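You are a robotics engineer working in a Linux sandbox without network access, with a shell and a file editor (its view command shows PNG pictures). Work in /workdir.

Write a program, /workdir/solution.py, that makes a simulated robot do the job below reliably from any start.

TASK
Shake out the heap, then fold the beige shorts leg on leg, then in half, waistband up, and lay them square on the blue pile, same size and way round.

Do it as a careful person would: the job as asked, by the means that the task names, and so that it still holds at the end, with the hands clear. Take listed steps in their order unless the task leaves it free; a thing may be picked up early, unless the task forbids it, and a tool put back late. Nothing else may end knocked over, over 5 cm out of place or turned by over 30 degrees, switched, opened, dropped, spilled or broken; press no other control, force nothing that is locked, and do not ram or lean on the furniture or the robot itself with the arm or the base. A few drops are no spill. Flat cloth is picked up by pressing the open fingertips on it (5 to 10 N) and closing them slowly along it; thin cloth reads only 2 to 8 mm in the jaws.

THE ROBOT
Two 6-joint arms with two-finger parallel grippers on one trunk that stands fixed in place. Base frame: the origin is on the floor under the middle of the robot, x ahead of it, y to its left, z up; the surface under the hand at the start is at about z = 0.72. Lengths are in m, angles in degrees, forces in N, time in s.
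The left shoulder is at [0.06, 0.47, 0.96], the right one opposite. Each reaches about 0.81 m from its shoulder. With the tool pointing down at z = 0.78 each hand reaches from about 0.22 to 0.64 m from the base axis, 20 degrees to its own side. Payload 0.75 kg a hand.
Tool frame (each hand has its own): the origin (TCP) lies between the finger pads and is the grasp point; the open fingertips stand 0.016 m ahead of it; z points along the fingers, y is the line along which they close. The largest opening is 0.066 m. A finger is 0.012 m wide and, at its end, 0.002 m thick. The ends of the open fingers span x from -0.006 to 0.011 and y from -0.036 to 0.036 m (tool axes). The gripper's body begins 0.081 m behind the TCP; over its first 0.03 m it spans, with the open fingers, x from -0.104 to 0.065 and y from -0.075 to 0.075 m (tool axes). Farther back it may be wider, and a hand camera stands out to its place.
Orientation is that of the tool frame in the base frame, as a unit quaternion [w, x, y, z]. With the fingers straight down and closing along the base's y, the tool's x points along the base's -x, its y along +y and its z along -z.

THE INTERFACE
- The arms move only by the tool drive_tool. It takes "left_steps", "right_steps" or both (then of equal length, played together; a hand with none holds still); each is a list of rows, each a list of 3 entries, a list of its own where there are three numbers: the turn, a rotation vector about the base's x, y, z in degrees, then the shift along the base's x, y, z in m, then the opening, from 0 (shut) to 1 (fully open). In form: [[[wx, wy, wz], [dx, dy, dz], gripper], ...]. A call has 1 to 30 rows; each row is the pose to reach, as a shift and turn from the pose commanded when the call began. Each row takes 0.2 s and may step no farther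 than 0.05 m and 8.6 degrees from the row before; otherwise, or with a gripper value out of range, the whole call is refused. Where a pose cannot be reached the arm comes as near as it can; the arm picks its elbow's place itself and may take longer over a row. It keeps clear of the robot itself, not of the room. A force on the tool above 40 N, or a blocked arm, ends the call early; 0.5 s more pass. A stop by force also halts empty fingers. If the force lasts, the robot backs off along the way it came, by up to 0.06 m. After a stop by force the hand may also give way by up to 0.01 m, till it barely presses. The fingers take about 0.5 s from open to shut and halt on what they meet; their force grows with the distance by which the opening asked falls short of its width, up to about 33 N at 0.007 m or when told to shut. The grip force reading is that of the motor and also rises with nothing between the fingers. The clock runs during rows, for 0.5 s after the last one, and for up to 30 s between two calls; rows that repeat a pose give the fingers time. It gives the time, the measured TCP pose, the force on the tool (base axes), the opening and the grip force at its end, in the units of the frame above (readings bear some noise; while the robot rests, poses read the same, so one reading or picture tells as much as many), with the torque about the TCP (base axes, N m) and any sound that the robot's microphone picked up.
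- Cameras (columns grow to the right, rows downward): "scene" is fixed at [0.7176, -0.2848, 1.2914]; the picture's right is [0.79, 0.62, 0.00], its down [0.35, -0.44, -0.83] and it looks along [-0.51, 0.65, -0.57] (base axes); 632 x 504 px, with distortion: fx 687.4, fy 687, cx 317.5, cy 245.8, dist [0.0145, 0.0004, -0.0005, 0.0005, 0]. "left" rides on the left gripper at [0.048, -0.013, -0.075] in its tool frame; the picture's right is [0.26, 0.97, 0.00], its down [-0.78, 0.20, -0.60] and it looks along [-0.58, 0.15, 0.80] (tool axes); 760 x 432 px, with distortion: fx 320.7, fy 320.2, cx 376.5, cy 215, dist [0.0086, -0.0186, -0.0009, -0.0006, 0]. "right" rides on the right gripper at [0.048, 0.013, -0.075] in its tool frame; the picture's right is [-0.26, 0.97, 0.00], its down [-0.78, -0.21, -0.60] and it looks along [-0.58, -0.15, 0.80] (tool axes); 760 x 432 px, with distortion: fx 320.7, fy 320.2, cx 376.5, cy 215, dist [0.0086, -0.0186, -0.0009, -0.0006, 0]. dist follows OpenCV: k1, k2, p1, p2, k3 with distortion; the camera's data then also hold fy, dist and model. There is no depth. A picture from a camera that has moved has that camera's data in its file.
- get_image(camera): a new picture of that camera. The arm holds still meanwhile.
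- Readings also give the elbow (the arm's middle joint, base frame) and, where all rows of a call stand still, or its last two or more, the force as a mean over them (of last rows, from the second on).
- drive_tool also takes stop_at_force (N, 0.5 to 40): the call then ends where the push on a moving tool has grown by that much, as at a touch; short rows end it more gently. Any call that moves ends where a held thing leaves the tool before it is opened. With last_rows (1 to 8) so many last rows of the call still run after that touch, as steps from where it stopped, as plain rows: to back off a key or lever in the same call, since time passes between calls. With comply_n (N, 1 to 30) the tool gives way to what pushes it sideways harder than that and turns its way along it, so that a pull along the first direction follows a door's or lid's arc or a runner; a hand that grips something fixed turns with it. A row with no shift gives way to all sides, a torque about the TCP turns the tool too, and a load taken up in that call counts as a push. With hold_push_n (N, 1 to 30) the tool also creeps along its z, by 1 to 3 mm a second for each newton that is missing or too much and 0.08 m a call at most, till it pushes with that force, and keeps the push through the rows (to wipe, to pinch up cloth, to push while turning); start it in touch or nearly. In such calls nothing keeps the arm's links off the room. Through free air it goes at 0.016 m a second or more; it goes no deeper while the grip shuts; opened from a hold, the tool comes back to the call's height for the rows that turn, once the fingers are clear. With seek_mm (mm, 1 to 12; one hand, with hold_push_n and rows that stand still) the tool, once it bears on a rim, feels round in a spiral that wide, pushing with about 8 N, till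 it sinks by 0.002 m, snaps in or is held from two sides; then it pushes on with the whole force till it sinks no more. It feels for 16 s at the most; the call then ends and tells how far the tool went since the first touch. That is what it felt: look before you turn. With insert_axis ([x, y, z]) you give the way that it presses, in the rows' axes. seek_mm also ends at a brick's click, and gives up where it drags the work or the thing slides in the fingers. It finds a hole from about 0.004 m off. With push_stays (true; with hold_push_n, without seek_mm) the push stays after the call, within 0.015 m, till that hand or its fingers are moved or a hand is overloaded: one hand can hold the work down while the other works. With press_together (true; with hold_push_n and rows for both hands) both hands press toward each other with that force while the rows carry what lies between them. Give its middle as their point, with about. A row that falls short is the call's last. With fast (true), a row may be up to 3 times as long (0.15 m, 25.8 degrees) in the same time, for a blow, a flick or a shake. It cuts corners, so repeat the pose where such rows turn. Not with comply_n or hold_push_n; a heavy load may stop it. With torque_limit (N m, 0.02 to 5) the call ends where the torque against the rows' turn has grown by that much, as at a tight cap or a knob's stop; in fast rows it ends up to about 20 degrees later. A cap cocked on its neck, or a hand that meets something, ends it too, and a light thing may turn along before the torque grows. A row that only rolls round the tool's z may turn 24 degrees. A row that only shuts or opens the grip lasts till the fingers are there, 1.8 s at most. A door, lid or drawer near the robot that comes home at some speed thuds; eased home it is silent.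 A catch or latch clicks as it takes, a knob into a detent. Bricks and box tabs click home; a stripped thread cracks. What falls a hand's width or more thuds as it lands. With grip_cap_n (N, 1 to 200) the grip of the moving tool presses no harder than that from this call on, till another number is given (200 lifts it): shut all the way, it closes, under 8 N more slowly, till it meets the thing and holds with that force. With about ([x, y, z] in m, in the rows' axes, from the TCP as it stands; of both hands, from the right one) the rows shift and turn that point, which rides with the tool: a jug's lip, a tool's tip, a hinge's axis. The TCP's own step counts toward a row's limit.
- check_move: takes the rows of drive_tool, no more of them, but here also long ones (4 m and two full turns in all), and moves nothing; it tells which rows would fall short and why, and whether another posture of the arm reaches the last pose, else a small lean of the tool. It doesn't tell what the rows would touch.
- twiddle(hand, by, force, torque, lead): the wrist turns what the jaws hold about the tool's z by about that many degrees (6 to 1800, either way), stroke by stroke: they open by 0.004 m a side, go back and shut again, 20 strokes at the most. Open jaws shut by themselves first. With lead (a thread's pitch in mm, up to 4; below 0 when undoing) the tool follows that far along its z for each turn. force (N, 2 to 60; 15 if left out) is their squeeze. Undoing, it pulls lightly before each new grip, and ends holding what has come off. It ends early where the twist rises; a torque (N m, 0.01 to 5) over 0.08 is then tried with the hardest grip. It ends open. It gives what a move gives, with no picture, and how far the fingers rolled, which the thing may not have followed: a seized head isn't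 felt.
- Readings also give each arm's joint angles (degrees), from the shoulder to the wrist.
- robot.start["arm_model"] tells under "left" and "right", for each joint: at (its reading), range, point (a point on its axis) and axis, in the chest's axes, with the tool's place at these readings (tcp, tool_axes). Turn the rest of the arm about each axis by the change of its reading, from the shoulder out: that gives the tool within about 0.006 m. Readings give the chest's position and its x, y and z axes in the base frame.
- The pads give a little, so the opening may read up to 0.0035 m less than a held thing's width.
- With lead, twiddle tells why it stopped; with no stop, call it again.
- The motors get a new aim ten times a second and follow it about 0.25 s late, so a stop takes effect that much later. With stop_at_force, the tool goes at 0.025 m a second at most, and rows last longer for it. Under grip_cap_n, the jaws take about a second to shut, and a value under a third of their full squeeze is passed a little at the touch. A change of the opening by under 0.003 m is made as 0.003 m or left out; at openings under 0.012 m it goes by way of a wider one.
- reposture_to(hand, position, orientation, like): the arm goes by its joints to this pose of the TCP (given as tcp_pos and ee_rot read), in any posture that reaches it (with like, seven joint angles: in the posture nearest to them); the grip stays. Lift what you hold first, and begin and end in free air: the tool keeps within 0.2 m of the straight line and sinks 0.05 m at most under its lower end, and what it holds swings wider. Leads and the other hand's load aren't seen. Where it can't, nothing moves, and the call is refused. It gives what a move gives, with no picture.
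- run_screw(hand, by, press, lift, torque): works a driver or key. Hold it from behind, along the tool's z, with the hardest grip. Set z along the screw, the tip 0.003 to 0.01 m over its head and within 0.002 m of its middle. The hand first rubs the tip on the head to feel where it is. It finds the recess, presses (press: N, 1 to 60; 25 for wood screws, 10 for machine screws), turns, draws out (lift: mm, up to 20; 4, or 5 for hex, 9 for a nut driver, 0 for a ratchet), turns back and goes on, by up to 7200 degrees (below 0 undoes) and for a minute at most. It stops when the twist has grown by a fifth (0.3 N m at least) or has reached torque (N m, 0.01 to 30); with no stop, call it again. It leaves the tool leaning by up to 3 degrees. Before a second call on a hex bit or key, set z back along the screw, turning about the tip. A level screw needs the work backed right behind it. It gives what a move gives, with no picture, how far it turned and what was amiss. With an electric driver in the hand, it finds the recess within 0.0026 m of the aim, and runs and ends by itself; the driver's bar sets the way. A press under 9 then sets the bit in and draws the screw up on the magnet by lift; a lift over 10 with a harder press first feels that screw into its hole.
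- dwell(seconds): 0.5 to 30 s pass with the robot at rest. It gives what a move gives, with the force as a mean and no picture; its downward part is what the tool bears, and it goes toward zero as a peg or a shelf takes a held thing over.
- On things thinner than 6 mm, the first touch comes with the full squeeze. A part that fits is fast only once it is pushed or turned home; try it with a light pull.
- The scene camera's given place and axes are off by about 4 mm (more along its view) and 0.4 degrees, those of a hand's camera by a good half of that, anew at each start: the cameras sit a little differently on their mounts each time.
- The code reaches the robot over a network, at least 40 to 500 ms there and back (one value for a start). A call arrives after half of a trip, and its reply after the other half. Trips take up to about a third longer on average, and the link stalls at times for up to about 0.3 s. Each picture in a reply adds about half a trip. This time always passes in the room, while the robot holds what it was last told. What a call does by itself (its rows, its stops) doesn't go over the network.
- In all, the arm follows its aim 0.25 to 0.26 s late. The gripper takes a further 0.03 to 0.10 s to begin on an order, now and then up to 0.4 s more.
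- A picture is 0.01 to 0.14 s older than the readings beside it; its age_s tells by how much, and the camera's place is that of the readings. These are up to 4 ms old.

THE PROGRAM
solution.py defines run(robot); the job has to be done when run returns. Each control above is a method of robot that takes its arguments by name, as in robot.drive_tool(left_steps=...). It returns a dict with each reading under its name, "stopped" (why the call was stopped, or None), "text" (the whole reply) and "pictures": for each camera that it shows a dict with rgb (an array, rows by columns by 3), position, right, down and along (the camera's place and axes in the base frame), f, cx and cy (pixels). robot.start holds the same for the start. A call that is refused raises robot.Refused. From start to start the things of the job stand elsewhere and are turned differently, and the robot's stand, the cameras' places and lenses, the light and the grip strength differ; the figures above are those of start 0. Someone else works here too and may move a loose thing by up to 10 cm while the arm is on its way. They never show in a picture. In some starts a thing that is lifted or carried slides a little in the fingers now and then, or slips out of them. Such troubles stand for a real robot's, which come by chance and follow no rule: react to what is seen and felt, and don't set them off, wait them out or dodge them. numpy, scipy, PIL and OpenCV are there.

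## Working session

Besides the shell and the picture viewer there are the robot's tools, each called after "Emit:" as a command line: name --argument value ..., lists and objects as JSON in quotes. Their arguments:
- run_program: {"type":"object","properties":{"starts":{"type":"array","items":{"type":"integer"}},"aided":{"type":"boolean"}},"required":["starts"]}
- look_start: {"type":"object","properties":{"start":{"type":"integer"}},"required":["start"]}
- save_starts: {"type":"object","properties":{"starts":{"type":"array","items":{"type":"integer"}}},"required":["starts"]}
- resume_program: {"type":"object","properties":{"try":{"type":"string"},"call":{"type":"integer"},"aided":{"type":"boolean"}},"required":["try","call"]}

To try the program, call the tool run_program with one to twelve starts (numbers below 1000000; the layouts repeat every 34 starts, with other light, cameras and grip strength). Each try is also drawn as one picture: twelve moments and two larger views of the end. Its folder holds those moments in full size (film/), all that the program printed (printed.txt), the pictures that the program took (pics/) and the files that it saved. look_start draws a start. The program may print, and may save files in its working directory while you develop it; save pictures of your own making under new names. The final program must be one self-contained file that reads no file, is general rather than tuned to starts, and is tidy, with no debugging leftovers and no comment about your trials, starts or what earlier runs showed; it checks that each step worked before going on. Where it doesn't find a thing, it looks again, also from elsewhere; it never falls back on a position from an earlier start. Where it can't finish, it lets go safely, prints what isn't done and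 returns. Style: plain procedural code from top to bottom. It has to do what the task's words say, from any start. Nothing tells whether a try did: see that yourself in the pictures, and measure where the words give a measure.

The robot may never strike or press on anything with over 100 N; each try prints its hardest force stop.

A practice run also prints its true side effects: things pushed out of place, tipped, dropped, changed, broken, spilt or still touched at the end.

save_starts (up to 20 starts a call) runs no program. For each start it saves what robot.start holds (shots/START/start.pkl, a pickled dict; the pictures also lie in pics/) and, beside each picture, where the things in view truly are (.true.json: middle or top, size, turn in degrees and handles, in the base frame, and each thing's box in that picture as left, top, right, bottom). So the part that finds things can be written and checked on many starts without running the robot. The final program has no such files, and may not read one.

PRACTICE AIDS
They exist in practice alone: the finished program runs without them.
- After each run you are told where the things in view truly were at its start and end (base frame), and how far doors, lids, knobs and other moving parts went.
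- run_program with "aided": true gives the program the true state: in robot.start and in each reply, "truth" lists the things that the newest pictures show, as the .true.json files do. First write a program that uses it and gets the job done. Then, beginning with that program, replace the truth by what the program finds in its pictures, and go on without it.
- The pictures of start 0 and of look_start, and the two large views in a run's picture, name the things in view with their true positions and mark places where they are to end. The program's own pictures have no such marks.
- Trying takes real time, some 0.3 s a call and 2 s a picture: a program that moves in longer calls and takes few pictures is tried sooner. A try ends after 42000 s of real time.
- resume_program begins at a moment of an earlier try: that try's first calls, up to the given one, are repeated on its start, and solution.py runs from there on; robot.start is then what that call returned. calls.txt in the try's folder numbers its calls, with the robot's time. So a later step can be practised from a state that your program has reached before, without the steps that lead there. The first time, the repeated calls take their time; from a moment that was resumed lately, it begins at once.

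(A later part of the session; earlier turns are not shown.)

```bash
cd /workdir; cat dev/a_arm.py; cat dev/devlib.py dev/e22.py
```

```text
import re

import cv2
import numpy as np
from scipy.optimize import least_squares
from scipy.spatial.transform import Rotation as Rot

HANDS = ('left', 'right')
SIDE = {'left': 1, 'right': -1}
OTHER = {'left': 'right', 'right': 'left'}
SHOULDER = {h: np.array([0.06, 0.47 * SIDE[h], 0.96]) for h in HANDS}
UPPER_ARM, FOREARM, HAND, ELBOW_OFFSET = 0.3059, 0.30, 0.20, 11.3
TIP_DEPTH, GRIP_DEPTH, HALF_OPENING = 0.016, 0.012, 0.033
GRIPPER = [(x, side * y, z) for side in (1, -1) for x, y, z in
           ((0, 0.01, 0.015), (0, 0.04, -0.03), (0, 0.08, -0.07), (-0.105, 0.04, -0.07), (0.075, 0.04, -0.07))]
DOWN = Rot.from_quat([0, 1, 0, 0])
TABLE = 0.72
BOARD_THICKNESS, PILE_HEIGHT, BASKET_HEIGHT = 0.008, 0.04, 0.09
UP = np.array([0.0, 0.0, 1.0])
CELL, MAP_ORIGIN, MAP_SHAPE = 0.002, np.array([0.08, -0.7]), (880, 480)
GREEN, TAN, BLUE, GREY_BLUE, HIDDEN = 1, 2, 3, 4, 5
OPEN_FINGERS = (((0, 135), (280, 113), (280, 150), (135, 432), (0, 432)),
                ((473, 195), (488, 167), (700, 275), (760, 290), (760, 432), (524, 432)))
SHUT_FINGERS = (((700, 432), (696, 305), (540, 246), (481, 212), (380, 146), (253, 190), (177, 172), (115, 250), (105, 432)),)
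SURVEY_POSES = ((0.35, 0.4, 1.12, 15, -80), (0.32, 0.22, 1.15, 5, 0), (0.35, 0.42, 1.12, 15, 80),
                (0.42, 0.48, 1.15, 30, 165), (0.42, 0.15, 1.13, 38, 165))
SWING, STAND, NEAREST, FARTHEST = 40, 0.155, 0.255, 0.695
PUSH, NUDGE, SQUEEZE, WALL_GRIP = 9, 3, 14, 20
BITE, SWEEP, MARGIN, HEM = 0.04, 0.025, 0.019, 0.035
ONE_CORNER, WHOLE_BAND, BOTH_HEMS, BOTH_LEGS = 0.0042, 0.0036, 0.0056, 0.0046
INSET, SKID, SLACK, WIDEST_GAP = 0.018, 0.005, 0.02, 0.036
WAIST_SPAN, LIFT = 0.365, 0.045
RISE, LEG, SLANT, ROLL = 0.278, 0.2, 0.017, 0.008
HEAVIEST, DRIFT, SPRING_BACK = np.array([-0.028, 0]), -7, np.array([0.01, 0.005, 0])
DOUBLED = np.array([(-0.275, 0.004), (-0.1, -0.003), (0.08, 0), (0.197, 0.012), (0.215, 0.275), (0.08, 0.277), (0, 0.268),
                    (-0.12, 0.242), (-0.26, 0.196)])
HANDIEST = np.array([0.575, 0.105, 103])
PULLS = ((0.19, 0.132), (0.17, 0.165), (0.16, 0.2), (0.16, 0.24))
WRISTS = ((-80, -30), (-20, -50), (-50, -40))

S = {}


# ---------------------------------------------------------------- geometry

def wrap(angle):
    return (angle + 180) % 360 - 180


def heading(v):
    return np.degrees(np.arctan2(v[1], v[0]))


def towards(angle):
    return np.array([np.cos(np.radians(angle)), np.sin(np.radians(angle))])


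def unit(v):
    return np.asarray(v, float) / (np.linalg.norm(v, axis=-1, keepdims=True) + 1e-12)


def at(xy, z):
    return np.array([xy[0], xy[1], z], float)


def within(place, points):
    """Points given along and to the left of a place (x, y, heading), in the base frame."""
    return place[:2] + np.asarray(points) @ np.array([towards(place[2]), towards(place[2] + 90)])


def seen_from(place, points):
    """Points of the base frame, along and to the left of a place."""
    return (np.asarray(points) - place[:2]) @ np.array([towards(place[2]), towards(place[2] + 90)]).T


def turn_z(angle):
    return Rot.from_euler('z', angle, degrees=True)


def orient(yaw, lean=0, lean_to=0):
    """Tool pointing down, its -x along yaw, then tipped so that it points towards lean_to."""
    return Rot.from_rotvec(np.radians(lean) * at(towards(lean_to - 90), 0)) * turn_z(yaw) * DOWN


def azimuth(h, p):
    return heading(np.asarray(p)[:2] - SHOULDER[h][:2])


def distance(h, p):
    return np.linalg.norm(np.asarray(p)[:2] - SHOULDER[h][:2])


def radial(h, p, lean=0, twist=0):
    """Tool leaning outward in the plane of the arm."""
    return orient(azimuth(h, p) + twist, lean, azimuth(h, p))


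def forward(h, q):
    """Tool position and rotation matrix from pan, lift, elbow, roll, pitch and twist."""
    upper, fore, wrist = Rot.from_euler('ZYZ', [[q[0], q[1] + ELBOW_OFFSET, 0], [q[0], q[1] + q[2], 0], q[3:]],
                                        degrees=True).as_matrix()
    tool = fore @ wrist
    return SHOULDER[h] + upper[:, 2] * UPPER_ARM + fore[:, 2] * FOREARM + tool[:, 2] * HAND, tool


def inverse(h, p, tool):
    """The joint angles of a pose, and the wrist's place as seen from the shoulder."""
    wrist = np.asarray(p) - HAND * tool.apply(UP) - SHOULDER[h]
    d = np.clip(np.linalg.norm(wrist), 0.1, 0.6)
    bend = 180 - np.degrees(np.arccos((UPPER_ARM ** 2 + FOREARM ** 2 - d * d) / (2 * UPPER_ARM * FOREARM)))
    lift = np.degrees(np.arctan2(np.hypot(*wrist[:2]), wrist[2])
                      - np.arccos((UPPER_ARM ** 2 + d * d - FOREARM ** 2) / (2 * UPPER_ARM * d)))
    fore = Rot.from_euler('ZY', [heading(wrist), lift + bend], degrees=True)
    roll, pitch, twist = (fore.inv() * tool).as_euler('ZYZ', degrees=True)
    if abs(roll) > 100:
        roll, pitch, twist = wrap(roll + 180), -pitch, wrap(twist + 180)
    return np.array([heading(wrist), lift - ELBOW_OFFSET, bend + ELBOW_OFFSET, roll, pitch, twist]), wrist


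def reachable(h, p, tool, spare=0.0):
    """Whether the arm takes this pose with some room left in every joint."""
    q, wrist = inverse(h, p, tool)
    _, lift, _, roll, pitch, twist = q - S['fit'][h][6:]
    out = np.hypot(*wrist[:2]) + spare
    return (0.13 < np.hypot(out, wrist[2]) < 0.592 and out > 0.08 and lift < 68
            and abs(roll) < 85 and 12 < pitch < 120 and abs(twist) < 168)


def reach_pose(h, tip, yaw, least_lean=0, swing=0):
    """Pose with the fingertips at tip and the least lean; tip gives way, upward or inward, if no lean reaches it."""
    tip = np.array(tip, float)
    twist = np.clip(yaw - azimuth(h, tip), -160, 160)
    if tip[0] < NEAREST and tip[2] < 0.85 and least_lean == 0:
        tool = orient(azimuth(h, tip) + twist, min(45, (NEAREST - tip[0]) / 0.0013), 180)
        return tip - GRIP_DEPTH * tool.apply(UP), tool
    for _ in range(70):
        most_lean = max(least_lean, int(np.interp(tip[2], (0.755, 0.85), (48, 90))))
        for lean in [*range(least_lean, most_lean + 1, 3), *range(least_lean - 3, -1, -3)]:
            tool = orient(azimuth(h, tip) + twist, lean, azimuth(h, tip) + swing)
            p = tip - GRIP_DEPTH * tool.apply(UP)
            if reachable(h, p, tool, 0.012):
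                return p, tool
        outward = towards(azimuth(h, tip)) * np.sign(distance(h, tip) - 0.4)
        tip += 0.008 * (UP if tip[2] < 0.8 and distance(h, tip) > 0.4 else at(-outward, 0))
    return p, tool


def with_errors(h, p, tool, sign):
    """A pose as read turned into the true one (sign 1), or the other way round (sign -1)."""
    q = inverse(h, p, tool)[0]
    before, after = forward(h, q), forward(h, q + sign * S['fit'][h][6:])
    return [p + after[0] - before[0], Rot.from_matrix(after[1] @ before[1].T) * tool]


# ---------------------------------------------------------------- moving

def reading(h):
    w, x, y, z = S['reply'][h + '_ee_rot']
    return [np.array(S['reply'][h + '_tcp_pos']), Rot.from_quat([x, y, z, w])]


def measured(h):
    return with_errors(h, *reading(h), 1)


def fingertip(h):
    p, tool = measured(h)
    return p + GRIP_DEPTH * tool.apply(UP)


def between(h, a, b, s, by_joints):
    """Pose part way from a to b, either by the joints or straight with the tool turning along with the arm."""
    grip = a[2] + (b[2] - a[2]) * s
    if by_joints:
        ends = [inverse(h, *e[:2])[0] for e in (a, b)]
        p, axes = forward(h, ends[0] + (ends[1] - ends[0]) * s)
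        return [p, Rot.from_matrix(axes), grip]
    ends = [(turn_z(-azimuth(h, e[0])) * e[1] * DOWN.inv()).as_euler('YXZ') for e in (a, b)]
    p = a[0] + (b[0] - a[0]) * s
    return [p, turn_z(azimuth(h, p)) * Rot.from_euler('YXZ', ends[0] + (ends[1] - ends[0]) * s) * DOWN, grip]


def row_sizes(paths):
    return np.array([(np.linalg.norm(a[0] - b[0]), np.degrees((a[1] * b[1].inv()).magnitude()))
                     for rows in paths for a, b in zip(rows, rows[1:])])


def way(p=None, tool=None, grip=None, step=0.048, rows=1, by_joints=False):
    """A waypoint; what is left out stays as it is. step is the longest row, rows their least number."""
    return {'pose': [None if p is None else np.array(p, float), tool, grip], 'step': step, 'rows': rows,
            'by_joints': by_joints}


def plan(ways):
    """The poses to send for these waypoints, row by row, and the row at which each waypoint is reached."""
    path, arrivals = {h: [S['sent'][h][:2] + S[h][2:]] for h in ways}, []
    for points in zip(*ways.values()):
        goal, least = {}, 1
        for h, w in zip(ways, points):
            w['pose'] = pose = [old if new is None else new for old, new in zip(S[h], w['pose'])]
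            least = max(least, w['rows'], int(np.ceil(np.linalg.norm(pose[0] - S[h][0]) / w['step'] - 1e-6)))
            S[h], goal[h] = list(pose), with_errors(h, *pose[:2], -1) + pose[2:]
        for count in range(least, least + 60):
            shares = np.arange(count + 1) / count
            if not arrivals and any(w['by_joints'] for w in points):
                shares = np.r_[0, np.linspace(0.35 / count, 1, count + 1)]
            part = {h: [between(h, path[h][-1], goal[h], s, w['by_joints'] or count > least + 20) for s in shares]
                    for h, w in zip(ways, points)}
            if (row_sizes(part.values()) < [0.14, 24]).all():
                break
        for h in ways:
            path[h] += part[h][1:]
        arrivals.append(len(path[h]) - 1)
    return path, arrivals


def move(ways, hold=0, tries=3, **options):
    """Drives each hand through its waypoints, all in step; after a stop it goes on more slowly. False if it fell short."""
    path, arrivals = plan(ways)
    path = {h: rows + rows[-1:] * hold for h, rows in path.items()}
    fast = {'fast': True} if (row_sizes(path.values()) > [0.0498, 8.5]).any() else {}
    for first in range(0, arrivals[-1] + hold, 30):
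        steps = {h + '_steps': [[np.degrees((r[1] * rows[first][1].inv()).as_rotvec()).round(4).tolist(),
                                 (r[0] - rows[first][0]).round(6).tolist(), float(np.clip(r[2], 0, 1))]
                                for r in rows[first + 1:first + 31]] for h, rows in path.items()}
        try:
            reply = S['reply'] = S['robot'].drive_tool(**steps, **fast, **options)
        except S['robot'].Refused:
            import traceback; note('REFUSED', traceback.format_exc()[-200:])  # DEV
            for h, rows in path.items():
                S[h], S['sent'][h] = measured(h) + rows[first][2:], rows[first]
            return False
        short = ' '.join(str(reply[key]) for key in reply if 'reach' in key)
        if reply['stopped'] or short:
            note('STOPPED', reply['stopped'], short, arrivals)  # DEV
            row = first + int((re.findall(r'row (\d+)', reply['stopped'] or short) + [1])[0])
            for h in ways:
                S[h], S['sent'][h] = measured(h) + path[h][row][2:], reading(h)
            done = int(np.searchsorted(arrivals[:-1], row)) + bool(short)
            if tries == 1 or done == len(arrivals):
                return False
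            rest = {h: [dict(w, step=min(w['step'], 0.04)) for w in points[done:]] for h, points in ways.items()}
            return move(rest, hold, tries - 1, **options)
    S['sent'].update({h: rows[-1] for h, rows in path.items()})
    return True

import time,pickle,warnings
warnings.filterwarnings('ignore')
T0=time.time(); TR={}; LOG=[]; D={'tag':'survey'}
def note(*a):
    with open('log.txt','a') as f: print('[%d|%.1f]'%(time.time()-T0,S['reply']['time_s']),*[np.round(x,3).tolist() if isinstance(x,(np.ndarray,float)) else x for x in a],file=f)
def report(tag,hands=HANDS):
    r=S['reply']
    for h in hands:
        m=measured(h); note(tag,h,m[0],'err',np.round((m[0]-S[h][0])*1000).astype(int),'r',np.round(np.degrees((S[h][1].inv()*m[1]).as_rotvec()),1),'Fz',r[h+'_force'][2],'w',r[h+'_width']*1000,'g',r[h+'_grasp_force'])
def absorb(r):
    for t in r.get('truth',[]) or []:
        if t['name'].startswith('folded') and t['centre'][2]<0.745: continue
        TR[t['name']]=t
def truth(tag=''):
    t=TR.get('beige shorts')
    if t: note('  TRUTH',tag,t['own_corners'],'neck',t['neck'],'top',t['top_z'],'open',t['lies_open'],{k:v for k,v in t.items() if k not in('name','box','own_corners','neck','centre','top_z','lies_open','corners')} or '',t['corners'] if tag in('folded','end') else '')
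    return t
def tag(t): D['tag']=t
def record(h,r,tag=None):
    absorb(r)
    LOG.append(dict(h=h,tag=tag or D['tag'],truth=dict(TR),t=S['reply']['time_s'],reply={k:v for k,v in S['reply'].items() if k not in('pictures','text','truth')}))
    pickle.dump(LOG,open('log.pkl','wb'))
    pickle.dump({k:v for k,v in S.items() if k in('fit','near','shape','basket','pile','middle','hints')},open('state.pkl','wb'))
def snap(h,tag):
    r=S['robot'].get_image(camera=h); record(h,r,tag); return truth(tag) if any(t['name']=='beige shorts' for t in r.get('truth') or []) else None
def dev_start():
    robot=S['robot']
    for h in HANDS+('scene',): record(h,robot.start,'start')
    D['v']=v=int(abs(robot.start['left_tcp_pos'][0])*1e4); globals().update(variant(v)); note('start',v,variant(v))
def dev_corner(corners,idx,every=None,held=None):
    t=TR.get('beige shorts')
    def miss(c): return min(np.linalg.norm(c['point']-t['own_corners'][i][:2]) for i in idx) if t else 0
    truth(D['tag'])
    for c in (corners if every is None else every)[:6]: note('   corner','*' if miss(c)<.033 else ' ',c['point'],round(c['angle']),'round',round(roundness(c),1),'runs',np.array(c['runs']),'span',0. if held is None else float(np.linalg.norm(at(c['point'],TABLE)-held)))
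    if corners and miss(corners[0])>0.033: note('VISION WRONG',corners[0]['point'])
    return [c for c in corners if miss(c)<=0.033]
def dev_corners(): return TR['beige shorts']['own_corners']+[TR['beige shorts']['neck']] if 'beige shorts' in TR else np.zeros((4,3))
def dev_hang(): pass
def dev_bites(*a): note('bites',[(b[0].round(3).tolist(),None if b[2] is None else (round(heading(b[2].apply([-1,0,0]))),round(np.degrees(np.arccos(-.99999*b[2].apply(UP)[2]))))) for b in a])
DEV_END=305
def variant(v):
    return dict(TWIST=[1,1,0,1][v%4],DRAG=[0,1,1,1][v%4],FORCE=v%5==0)
class DevStop(Exception): pass
_record=record
def record(*a):
    _record(*a)
    if S['reply']['time_s']>DEV_END+25*(D['tag']=='basket') and not globals().get('MOCK'): raise DevStop
_run=run
def run(robot):
    try: _run(robot)
    except DevStop: print('dev stop')
```

```bash
cd /workdir; cat dev/brief.py; python3 dev/brief.py 026 153,90,88,138,71,141,55,165,109,142,72,46 | cut -c1-900 | head -c 22000
```

```text
import re,sys
run=sys.argv[1]
for s in sys.argv[2].split(','):
    out=[]
    for l in open(f'/workdir/runs/{run}_start{s}/log.txt'):
        m=re.match(r'\[\d+\|([\d.]+)\] +(\w+) ?(.*)',l); t,k,r=float(m[1]),m[2],m[3]; n=re.findall(r'-?\d+\.?\d*',r)
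        if k=='start': out.append(re.sub(r"[' {}]",'',r.split(' ',1)[1]))
        if k=='TRUTH' and r.startswith('fan'): out.append(r.split()[0])
        if k=='VISION': out.append('WRONG')
        if k=='flat': out.append('F%d %s/%s'%(t,n[4],n[5]))
        if k=='inseams': out.append('I hem%s,%s rest%s gap%s'%(n[0],n[1],n[2],n[7]))
        if k=='span': out.append('span%s/%s'%(n[0],n[1]))
        if k=='no': out.append('NOTOOL')
        if k=='doubled': out.append('D%d'%t); break
    print(s,' '.join(out).replace('0.','.'))
153 TWIST:0,DRAG:1,FORCE:False fan3 F97 .374/.958 F125 .377/.973 I hem.616,.051 rest.132 gap.022 span.414/.399 D176
90 TWIST:1,DRAG:1,FORCE:False fan3 F107 .373/.956 F136 .388/.982 I hem.616,.016 rest.132 gap.008 NOTOOL NOTOOL I hem.584,.007 rest.165 gap.006 span.424/.407 D191
88 TWIST:1,DRAG:1,FORCE:False fan3 F99 .364/.942 F128 .379/.966 I hem.609,.094 rest.132 gap.006 span.407/.386 D186
138 TWIST:0,DRAG:1,FORCE:False fan3 F103 .365/.951 F131 .38/.959 I hem.621,.021 rest.132 gap.018 span.422/.409 D180
71 TWIST:0,DRAG:1,FORCE:False fan3 F111 .371/.904 F143 .379/.966 I hem.604,.04 rest.132 gap.018 span.412/.393 D199
141 TWIST:1,DRAG:1,FORCE:False fan3 F98 .354/.907 F125 .37/.948 I hem.62,.032 rest.132 gap.01 span.414/.398 D170
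55 TWIST:1,DRAG:1,FORCE:True fan3 F94 .37/.957 F121 .377/.963 I hem.623,.094 rest.132 gap.008 span.411/.395 D175
165 TWIST:1,DRAG:1,FORCE:False fan3 F103 .365/.924 F131 .386/.931 I hem.617,.121 rest.132 gap.006 span.41/.393 D209
109 TWIST:1,DRAG:1,FORCE:False WRONG WRONG fan3 fan16 fan26 fan3 F162 .338/.835 F189 .392/.894 F216 .415/.851 fan3 fan16 WRONG
142 TWIST:1,DRAG:1,FORCE:False fan3 WRONG F99 .335/.881 F128 .371/.93 I hem.609,.087 rest.132 gap.006 span.41/.399 D199
72 TWIST:1,DRAG:1,FORCE:False fan3 F89 .377/.961 F116 .379/.977 I hem.617,.035 rest.132 gap.006 span.434/.416 D162
46 TWIST:0,DRAG:1,FORCE:False fan3 fan16 fan26 F114 .372/.962 F139 .377/.967 I hem.613,.04 rest.132 gap.008 I hem.614,.04 rest.165 gap.008 I hem.612,.044 rest.2 gap.012 I hem.509,.025 rest.24 gap.006 span.41/.39 D225
```

```bash
cd /workdir; for s in 153 90 88 138 71 141 55 165 142 72 46; do echo "== $s"; grep -E "^\[[0-9]+\|[0-9.]+\] (misfit|folded|stacked|nudge |lift|STOPPED|inseams|pile|no tool)" runs/026_start$s/log.txt | awk -F'[|\\]]' '$2>125' | sed -E 's/^\[[0-9]+\|//; s/lift (left|right) .* w ([0-9.]+) g.*/lift \1 \2/' | cut -c1-150 | tr '\n' ';' ; echo; done
```

```text
== 153
138.6] lift right 6.4;142.4] inseams [0.616, 0.051] 0.132 [0.621, 0.063] [0.623, 0.041] 0.022;155.5] lift left 3.5;172.6] pile [0.002, 0.0, 0.0] 0.997;176.6] misfit 0.02;192.2] lift left 8.1;192.2] lift right 5.2;207.2] folded [0.472, 0.038, -8.0] grip [-0.103, 0.113] 0.021;232.8] stacked [-0.006, -0.002, -2.73] 0.013 [0.386, 0.39, 0.752];240.5] nudge [-0.087, 0.015] [-0.017, -0.004] 2.73 [0.0, -0.003];241.4] nudge [-0.087, 0.015] [-0.017, -0.004] 2.73 [0.001, -0.0];247.3] stacked [-0.008, -0.002, -2.73] 0.015 [0.386, 0.39, 0.752];254.8] nudge [0.017, -0.056] [0.011, 0.003] 2.73 [0.005, -0.0];255.7] nudge [0.017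, -0.056] [0.011, 0.003] 2.73 [-0.001, 0.0];261.7] stacked [-0.008, -0.002, -2.73] 0.015 [0.386, 0.39, 0.752];
== 90
149.7] lift right 6.9;153.7] inseams [0.616, 0.016] 0.132 [0.619, 0.02] [0.62, 0.012] 0.008;153.7] no tool {'left': array([0.581, 0.011])};153.7] no tool {'left': array([0.581, 0.011])};156.7] inseams [0.584, 0.007] 0.165 [0.587, 0.01] [0.588, 0.004] 0.006;169.7] lift left 5.1;187.2] pile [0.004, 0.0, 0.0] 0.989;191.5] misfit 0.014;207.9] lift left 6.9;207.9] lift right 5.7;223.1] folded [0.502, 0.083, -10.0] grip [-0.096, 0.111] 0.027;250.2] stacked [-0.003, -0.007, -0.959] 0.008 [0.437, 0.405, 0.752];258.6] nudge [0.03, 0.022] [0.023, 0.016] 0.959 [0.006, 0.003];259.5] nudge [0.03, 0.022] [0.023, 0.016] 0.959 [0.0, -0.0];266.2] stacked [0.003, -0.003, 0.041] 0.003 [0.437, 0.406, 0.752];
== 88
145.3] lift right 7.4;148.7] inseams [0.609, 0.094] 0.132 [0.613, 0.097] [0.614, 0.091] 0.006;165.4] lift left 5.1;182.2] pile [0.002, 0.0, 0.0] 0.979;186.3] misfit 0.011;201.9] lift left 5.1;201.9] lift right 6.2;216.9] folded [0.485, 0.21, -38.0] grip [-0.099, 0.105] 0.018;242.1] stacked [-0.005, -0.006, -3.294] 0.014 [0.382, 0.601, 0.752];250.1] nudge [-0.069, 0.062] [-0.02, 0.002] 3.294 [-0.005, 0.001];251.0] nudge [-0.069, 0.062] [-0.02, 0.002] 3.294 [0.001, 0.0];257.3] stacked [-0.007, -0.008, -3.294] 0.016 [0.382, 0.601, 0.752];264.9] nudge [0.027, -0.034] [0.009, 0.009] 3.294 [0.005, 0.003];265.9] nudge [0.027, -0.034] [0.009, 0.009] 3.294 [0.0, 0.0];272.0] stacked [-0.007, -0.006, -2.294] 0.014 [0.382, 0.601, 0.752];
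== 138
144.6] lift right 5.3;148.2] inseams [0.621, 0.021] 0.132 [0.623, 0.03] [0.624, 0.012] 0.018;160.1] lift left 2.2;176.5] pile [0.002, 0.0, 0.0] 0.985;180.6] misfit 0.054;198.9] lift right 2.9;228.4] lift left 4.6;246.1] lift left 5.3;
== 71
126.8] lift left 3.4;126.8] lift right 4.4;158.3] lift right 7.1;162.3] inseams [0.604, 0.04] 0.132 [0.606, 0.049] [0.608, 0.031] 0.018;176.6] lift left 2.4;194.6] pile [0.004, 0.002, 0.0] 0.997;199.2] misfit 0.054;220.0] lift right 4.4;254.2] lift left 4.1;285.3] lift right 5.1;
== 141
136.5] lift right 5.6;139.9] inseams [0.62, 0.032] 0.132 [0.622, 0.037] [0.623, 0.027] 0.01;151.6] lift left 2.2;167.8] pile [0.002, 0.0, 0.0] 0.993;170.1] misfit 0.066;190.1] lift right 5.6;220.3] lift left 5.9;237.3] STOPPED None row 3 (row 3: the arm would meet the robot's body; short by 0.007 m and 0.0 degrees) [3];238.2] STOPPED None row 1 (row 1: the arm would meet the robot's body; short by 0.0 m and 0.0 degrees) [3];242.0] lift left 4.3;266.8] STOPPED stopped in row 4 (right hand): the held thing left the tool; the commanded pose is now the measured one  [5, 6];270.5] lift right 6.1;299.8] STOPPED stopped in row 5 (right hand): the force on the tool passed its limit at 42 N (the readings are from after the stop); the commanded pos;303.8] STOPPED stopped in row 6 (right hand): the force on the tool passed its limit at 41 N (the readings are from after the stop); the commanded pos;306.5] lift left 4.9;306.5] lift right 0.0;
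== 55
139.1] lift right 9.6;142.4] inseams [0.623, 0.094] 0.132 [0.625, 0.098] [0.626, 0.09] 0.008;154.9] lift left 4.7;171.1] pile [0.004, 0.002, 0.0] 0.968;175.0] misfit 0.012;189.7] lift left 5.2;189.7] lift right 3.9;204.6] lift right 6.0;218.7] folded [0.449, 0.236, -48.0] grip [-0.101, 0.102] 0.028;239.7] lift left 3.9;
== 165
148.9] lift right 6.5;152.3] inseams [0.617, 0.121] 0.132 [0.614, 0.123] [0.615, 0.117] 0.006;164.4] lift left 6.5;188.7] lift left 6.3;205.9] pile [0.002, 0.002, 0.0] 0.995;209.9] misfit 0.014;225.7] lift left 3.5;225.7] lift right 7.0;239.3] lift left 5.5;255.2] folded [0.487, 0.238, -39.0] grip [-0.093, 0.109] 0.074;275.7] lift left 5.0;296.1] lift left 4.5;
== 142
142.0] lift right 7.3;145.5] inseams [0.609, 0.087] 0.132 [0.611, 0.091] [0.612, 0.085] 0.006;163.8] lift left 9.0;178.6] lift left 5.7;195.7] pile [0.002, 0.0, 0.0] 0.983;199.8] misfit 0.054;221.1] lift right 4.2;249.5] STOPPED stopped in row 4 (left hand): the held thing left the tool; the commanded pose is now the measured one  [5, 6];253.5] lift left 5.3;273.4] lift left 5.5;
== 72
128.5] lift right 7.2;132.0] inseams [0.617, 0.035] 0.132 [0.62, 0.038] [0.62, 0.032] 0.006;143.9] lift left 5.3;160.3] pile [0.002, 0.0, 0.0] 0.991;162.7] misfit 0.017;176.8] lift left 4.6;176.8] lift right 4.9;191.5] lift left 6.1;206.0] folded [0.48, 0.14, -17.0] grip [-0.083, 0.095] 0.043;229.0] STOPPED stopped in row 5 (left hand): the held thing left the tool; the commanded pose is now the measured one  [5, 6];232.7] lift left 3.4;
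== 46
125.7] lift left 4.1;125.7] lift right 4.4;151.2] lift right 5.9;154.4] inseams [0.613, 0.04] 0.132 [0.613, 0.044] [0.614, 0.036] 0.008;157.5] STOPPED None row 12 (row 12: the arm would meet the other arm; short by 0.03 m and 0.0 degrees) [10, 12];158.9] STOPPED None row 4 (row 4: the arm would meet the other arm; short by 0.023 m and 0.0 degrees) [2, 4];159.6] STOPPED None row 1 (row 1: the arm would meet the other arm; short by 0.035 m and 0.0 degrees) [1, 2];160.4] STOPPED None row 1 (row 1: the arm would meet the other arm; short by 0.028 m and 1.0 degrees) [2];163.2] inseams [0.614, 0.04] 0.165 [0.615, 0.044] [0.615, 0.036] 0.008;166.3] STOPPED None row 12 (row 12: the arm would meet the other arm; short by 0.028 m and 0.0 degrees) [10, 12];167.7] STOPPED None row 4 (row 4: the arm would meet the other arm; short by 0.02 m and 0.0 degrees) [2, 4];168.5] STOPPED None row 1 (row 1: the arm would meet the other arm; short by 0.029 m and 1.0 degrees) [3, 4];169.2] STOPPED None row 1 (row 1: the arm would meet the other arm; short by 0.031 m and 0.0 degrees) [3];172.3] inseams [0.612, 0.044] 0.2 [0.595, 0.048] [0.596, 0.036] 0.012;175.4] STOPPED None row 12 (row 12: the arm would meet the other arm; short by 0.015 m and 0.0 degrees) [10, 12];176.8] STOPPED None row 4 (row 4: the arm would meet the other arm; short by 0.02 m and 0.0 degrees) [2, 4];181.4] inseams [0.509, 0.025] 0.24 [0.512, 0.029] [0.512, 0.023] 0.006;192.2] lift left 8.1;205.6] lift left 7.8;222.1] pile [0.002, 0.0, 0.0] 0.995;225.9] misfit 0.013;240.1] lift left 6.7;240.1] lift right 7.0;254.1] folded [0.474, 0.079, -15.0] grip [-0.103, 0.092] 0.063;273.4] lift left 0.0;292.3] lift left 0.0;311.1] STOPPED stopped in row 5 (left hand): the held thing left the tool; the commanded pose is now the measured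 one  [1, 3, 5];312.1] lift left 0.0;
```

```bash
cd /workdir; cat dev/c_find.py
```

```text
def find_cloth(views):
    """Where the beige cloth covers the table, and where bare table was seen."""
    kinds = np.array([top_view(view, TABLE + 0.006) for view in views])
    bare = morph((kinds == GREEN).any(0), cv2.MORPH_OPEN, 0.004)
    tan = (kinds == TAN).any(0) & ~bare & box_mask(S['fit']['table'], -0.006) & ~box_mask(S['fit']['board'], 0.008)
    found = blobs(morph(morph(tan, cv2.MORPH_CLOSE, 0.002), cv2.MORPH_OPEN, 0.002))
    warmth = np.zeros(MAP_SHAPE)
    for view, kind in zip(views, kinds):
        rgb = top_view(view, TABLE + 0.006, 'rgb') + 3.0
        warmth += (kind == TAN) * (1 - rgb[..., 2] / rgb[..., 0])
    warmth /= np.maximum((kinds == TAN).sum(0), 1)
    found = [blob for blob in found if cells_of(blob)[:, 1].min() < S['fit']['board'][1]]
    return max(found, key=lambda blob: (warmth[blob] ** 2).sum()) if found else None, bare


def find_corners(cloth, bare):
    """The corners of the cloth's outline that stand against bare table."""
    line = outline(cloth)
    length = np.r_[0, np.cumsum(np.linalg.norm(np.diff(line[::2], axis=0), axis=1))]
    line = np.stack([np.interp(np.arange(0, length[-1], CELL), length, axis) for axis in line[::2].T], 1)
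    back, ahead = unit(np.roll(line, 7, 0) - line), unit(np.roll(line, -7, 0) - line)
    opening = (heading(back.T) - heading(ahead.T)) % 360
    near_bare = morph(bare, cv2.MORPH_DILATE, 0.008)
    corners = []
    for i in np.flatnonzero(opening < 140):
        if np.roll(opening, 8 - i)[:17].argmin() != 8:
            continue
        arms = [line[(i + way_round * np.arange(3, 17)) % len(line)] for way_round in (1, -1)]
        edges = [unit(arm[7:].mean(0) - arm[:7].mean(0)) for arm in arms]
        angle = (heading(edges[1]) - heading(edges[0])) % 360
        if not 40 < angle < 135 or sample(near_bare, np.vstack(arms)).mean() < 0.8:
            continue
        reach = np.linalg.solve(np.array([edges[0], -edges[1]]).T, arms[1].mean(0) - arms[0].mean(0))
        point = arms[0].mean(0) + reach[0] * edges[0]
        runs = []
        for way_round, edge in zip((1, -1), edges):
            rest = line[(i + way_round * np.arange(4, 120)) % len(line)] - point
            astray = np.abs(rest @ towards(heading(edge) + 90)) > 0.002 + 0.1 * np.abs(rest @ edge)
            runs.append(CELL * (4 + np.r_[astray, True].argmax()))
        ring = point + 0.045 * towards(np.arange(0, 360, 5)).T
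        corners.append({'point': point, 'edges': edges, 'angle': angle, 'runs': runs,
                        'blunt': np.linalg.norm(line - point, axis=1).min(), 'crowd': sample(cloth, ring).mean()})
    return corners


def roundness(corner):
    """Small for the sharp square corner of a waistband, large for a fold."""
    return corner['blunt'] / 0.002 + abs(corner['angle'] - 90) / 12 + abs(corner['crowd'] - 0.26) / 0.04


def edge_point(cloth, point, outward, lane=0.012):
    """Where the cloth ends on the way outward through point."""
    along, across = np.meshgrid(np.arange(-0.07, 0.07, CELL), np.linspace(-lane, lane, 7))
    inside = sample(cloth, point + along[..., None] * outward + across[..., None] * towards(heading(outward) + 90))
    return point + outward * (along[inside].max() if inside.any() else 0.0)


def edge_line(cloth, a, b):
    """A place on the edge that runs about from a to b with the cloth on its left, headed along it."""
    outward = towards(heading(b - a) - 90)
    edge = np.array([edge_point(cloth, a + (b - a) * s, outward, CELL) for s in np.linspace(0.08, 0.92, 20)])
    fit = cv2.fitLine(np.float32(edge), cv2.DIST_L1, 0, 1e-4, 1e-4).ravel()
    return np.r_[fit[2:], heading(fit[:2] * np.sign(fit[:2] @ (b - a)))]


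def waist_ends(cloth, left, right):
    """The two ends of the waistband's edge, which lies towards the robot from about left to about right."""
    edge, ends = edge_line(cloth, left, right), []
    outward = towards(edge[2] - 90)
    for guess, sideways in ((left, -towards(edge[2])), (right, towards(edge[2]))):
        end = within(edge, (seen_from(edge, guess)[0], 0.024))
        end = edge_point(cloth, end, sideways, 0.006) + 0.024 * outward
        ends.append(edge_point(cloth, end - 0.022 * sideways, outward) + 0.022 * sideways)
    return ends


def inseams(view, hem, down):
    """The left and the right leg's inner edge next to the hems: the borders of the darkest line along the legs."""
    offsets = np.arange(0.1, -0.1, -CELL)
    line = hem + offsets[:, None] * towards(heading(down) + 90)
    strip = sample(top_view(view, TABLE + 0.006, 'rgb')[..., 0], line - np.arange(0.006, 0.055, CELL)[:, None, None] * down)
    dark = sum(cv2.morphologyEx(strip, cv2.MORPH_BLACKHAT, np.ones((1, width))).mean(0) for width in (7, 7, 35))
    dark *= 1 - (offsets / 0.1) ** 2
    runs = np.flatnonzero(np.diff(np.r_[False, dark >= dark.max() / 2.5, False])).reshape(-1, 2)
    return line[max(runs, key=lambda run: (dark[run[0]:run[1]] ** 2).sum()) - [0, 1]]


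def fold_corner(cloth, planned):
    """Where the second fold is to meet the first one, headed down the legs of the doubled shorts."""
    place = planned
    for _ in range(2):
        fold = edge_line(cloth, *within(place, [(-0.2, 0), (0.06, 0)]))
        waist, hem = (edge_line(cloth, *within(place, end)) for end in ([(-RISE, 0.18), (-RISE, 0.04)], [(LEG, 0.07), (LEG, 0.25)]))
        along = seen_from(fold, [waist[:2], hem[:2], planned[:2]])[:, 0] + [S['pile'][2], -LEG - 0.004, -0.004] - ROLL
        place = np.r_[within(fold, (np.clip(along[0], np.median(along) - 0.008, np.median(along) + 0.008), 0)), fold[2]]
    note('along', along - along[2])  # DEV
    return place


def misfit(cloth, shape, ignored=False):
    """How far the cloth sticks out of an outline or falls short of it, away from the board and the ignored cells."""
    inside, counted = polygon_mask(shape), ~(box_mask(S['fit']['board'], 0.03) | ignored)
    return max(-depth_in(a)[b & counted].min(initial=0) for a, b in ((inside, cloth), (cloth, inside)))


def doubled_misfit(cloth, place):
    """The same for the outline of shorts that lie leg on leg."""
    middle = within(place, DOUBLED.mean(0))
    shape = DOUBLED - DOUBLED.mean(0)
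    return misfit(cloth, within(best_fit(np.float32(cloth) * 2 - 1, shape, np.r_[middle, place[2]], middle, 0.3, 15), shape))


def cloth_shift(view, cloth, point):
    """How far the cloth's outline near point lies from its place in the map; None if it is gone."""
    kind, centre, span = top_view(view, TABLE + 0.008), tuple(np.round(to_cell(point))), 12
    tan = (kind == TAN) & ~box_mask(S['fit']['board'], 0.012)
    seen = cv2.getRectSubPix(np.float32(tan) - np.isin(kind, (GREEN, BLUE, GREY_BLUE)), (49, 49), centre)
    if np.abs(seen).sum() < 200:
        return np.zeros(2)
    known = cv2.getRectSubPix(np.float32(cloth) * 2 - 1, (49 + 2 * span,) * 2, centre)
    agreement = cv2.matchTemplate(known, seen, cv2.TM_CCORR).ravel() / np.abs(seen).sum()
    shifts = (span - np.mgrid[:2 * span + 1, :2 * span + 1][::-1].reshape(2, -1).T) * CELL
    best = np.argmax(agreement - 2.5 * np.linalg.norm(shifts, axis=1))
    note('track', np.round(shifts[best] * 1000), float(agreement[best]))  # DEV
    return shifts[best] if agreement[best] > 0.55 else None


def cast(view, line, height, level):
    """The cells of a level that the view shows in line with an outline this high above the table."""
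    eye = view['place']
    return polygon_mask(eye[:2] + (line - eye[:2]) * (eye[2] - level) / (eye[2] - TABLE - height))


def cloth_evidence(views, level):
    """Cell by cell, 1 where the views show cloth at this level, -1 where they show none, 0 where they can't tell."""
    seen = np.zeros(MAP_SHAPE, np.float32)
    for view in views:
        kind, top = top_view(view, level), cast(view, within(place_of(S['pile']), S['shape']), PILE_HEIGHT, level)
        wood = morph(cast(view, box_corners(S['fit']['board']), BOARD_THICKNESS, level) & ~top, cv2.MORPH_DILATE, 0.006)
        seen += np.float32((kind == TAN) & ~wood) - np.isin(kind, (GREEN, BLUE))
    return np.clip(seen, -1, 1)


def basket_evidence(views):
    """The same for the grey basket, at the level of its rim."""
    seen, level = np.zeros(MAP_SHAPE, np.float32), TABLE + BASKET_HEIGHT
    for view in views:
        kind, table = top_view(view, level), cast(view, box_corners(S['fit']['table']), 0, level)
        seen += np.isin(kind, (BLUE, GREY_BLUE)) | (kind == 0) & morph(table, cv2.MORPH_ERODE, 0.01)
        seen -= 4 * (kind == GREEN) + (kind == TAN)
    return np.clip(seen, -1, 1) * (box_mask(S['fit']['table'], 0.03) & ~box_mask(S['fit']['board'], 0.08))


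def find_basket(views):
    """A box around the basket's rim, or None."""
    grey = morph(morph(basket_evidence(views) > 0, cv2.MORPH_CLOSE, 0.006), cv2.MORPH_OPEN, 0.04)
    found = [blob for blob in blobs(grey) if cells_of(blob)[:, 1].max() < S['fit']['board'][1]]
    return fit_box(found[0]) if found else None


def best_fit(seen, shape, guess, pivot, stiffness, span=35):
    """The place near guess where an outline covers most evidence; it turns freely about pivot, and shifts against stiffness."""
    half, fits = 125, []
    patch = cv2.getRectSubPix(cv2.GaussianBlur(seen, (0, 0), 4), (2 * (half + span) + 1,) * 2, tuple(to_cell(guess)))
    shifts = (np.mgrid[:2 * span + 1, :2 * span + 1][::-1].reshape(2, -1).T - span) * CELL
    for turn in range(-25, 26):
        line = np.int32(np.round(within(np.array([half, half, guess[2] + turn]), shape / CELL)))
        stencil = cv2.fillPoly(np.zeros((2 * half + 1,) * 2, np.float32), [line], 1)
        swing = within(np.r_[pivot, turn], guess[:2] - pivot) - guess[:2]
        score = cv2.matchTemplate(patch, stencil, cv2.TM_CCORR).ravel() - stiffness * ((shifts - swing) ** 2).sum(1) / CELL ** 2
        fits.append((score.max() - 0.3 * turn ** 2, guess + np.r_[shifts[score.argmax()], turn]))
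    return max(fits, key=lambda fit: fit[0])[1]


def find_shape(views, guess, pivot, stiffness):
    """The place near guess of cloth with the pile's outline."""
    on_pile = sample(box_mask(S['pile']), within(guess, 0.7 * S['shape'])).mean()
    return best_fit(cloth_evidence(views, TABLE + 0.012 + PILE_HEIGHT * on_pile), S['shape'], guess, pivot, stiffness)
```

```bash
cd /workdir/dev; cat t_top.py; python3 t_top.py 26 153,90,88,55,165,72,46 folded 0.24,0.3 4 400 2>&1 | tail -3
```

```text
from t_base import *
run=int(sys.argv[1]); want=sys.argv[3].split(','); box=list(map(float,sys.argv[4].split(','))); ims=[]
for s in map(int,sys.argv[2].split(',')):
    L=runlog(run,s); S['fit']=pickle.load(open(f'/workdir/runs/{run:03d}_start{s}/state.pkl','rb'))['fit']; groups=[]; last=None
    for e in L:
        if e['tag'] in want and e['h']!='scene':
            if e['tag']!=last: groups.append([])
            groups[-1].append(e)
        last=e['tag']
    for g in groups:
        W=[settle(V(e)) for e in g]; z=0.77 if g[0]['tag'] in('end','pile','check') else 0.726; im=rgbmap(W,z); t=g[-1]['truth'].get('beige shorts'); c=np.array(t['centre'][:2])
        if z>.75: c=np.array(g[-1]['truth']['pile board']['centre'][:2])
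        for i,p in enumerate(t['own_corners']): cv2.circle(im,cp(p),4,[(255,255,0),(0,255,255),(255,0,0),(255,0,255)][i],1)
        ims.append(lab(cv2.resize(pic(np.pad(im,((0,200),(0,200),(0,0))),max(c[0]-box[0],.08),max(c[0]-box[0],.08)+2*box[0],c[1]-box[1],c[1]+box[1]),(int(box[1]*2000),int(box[0]*2000))),'%d %s %.0f'%(s,g[0]['tag'],g[0]['t'])))
mont(ims,'/workdir/tmp/a.png',int(sys.argv[5]),int(sys.argv[6]))
```

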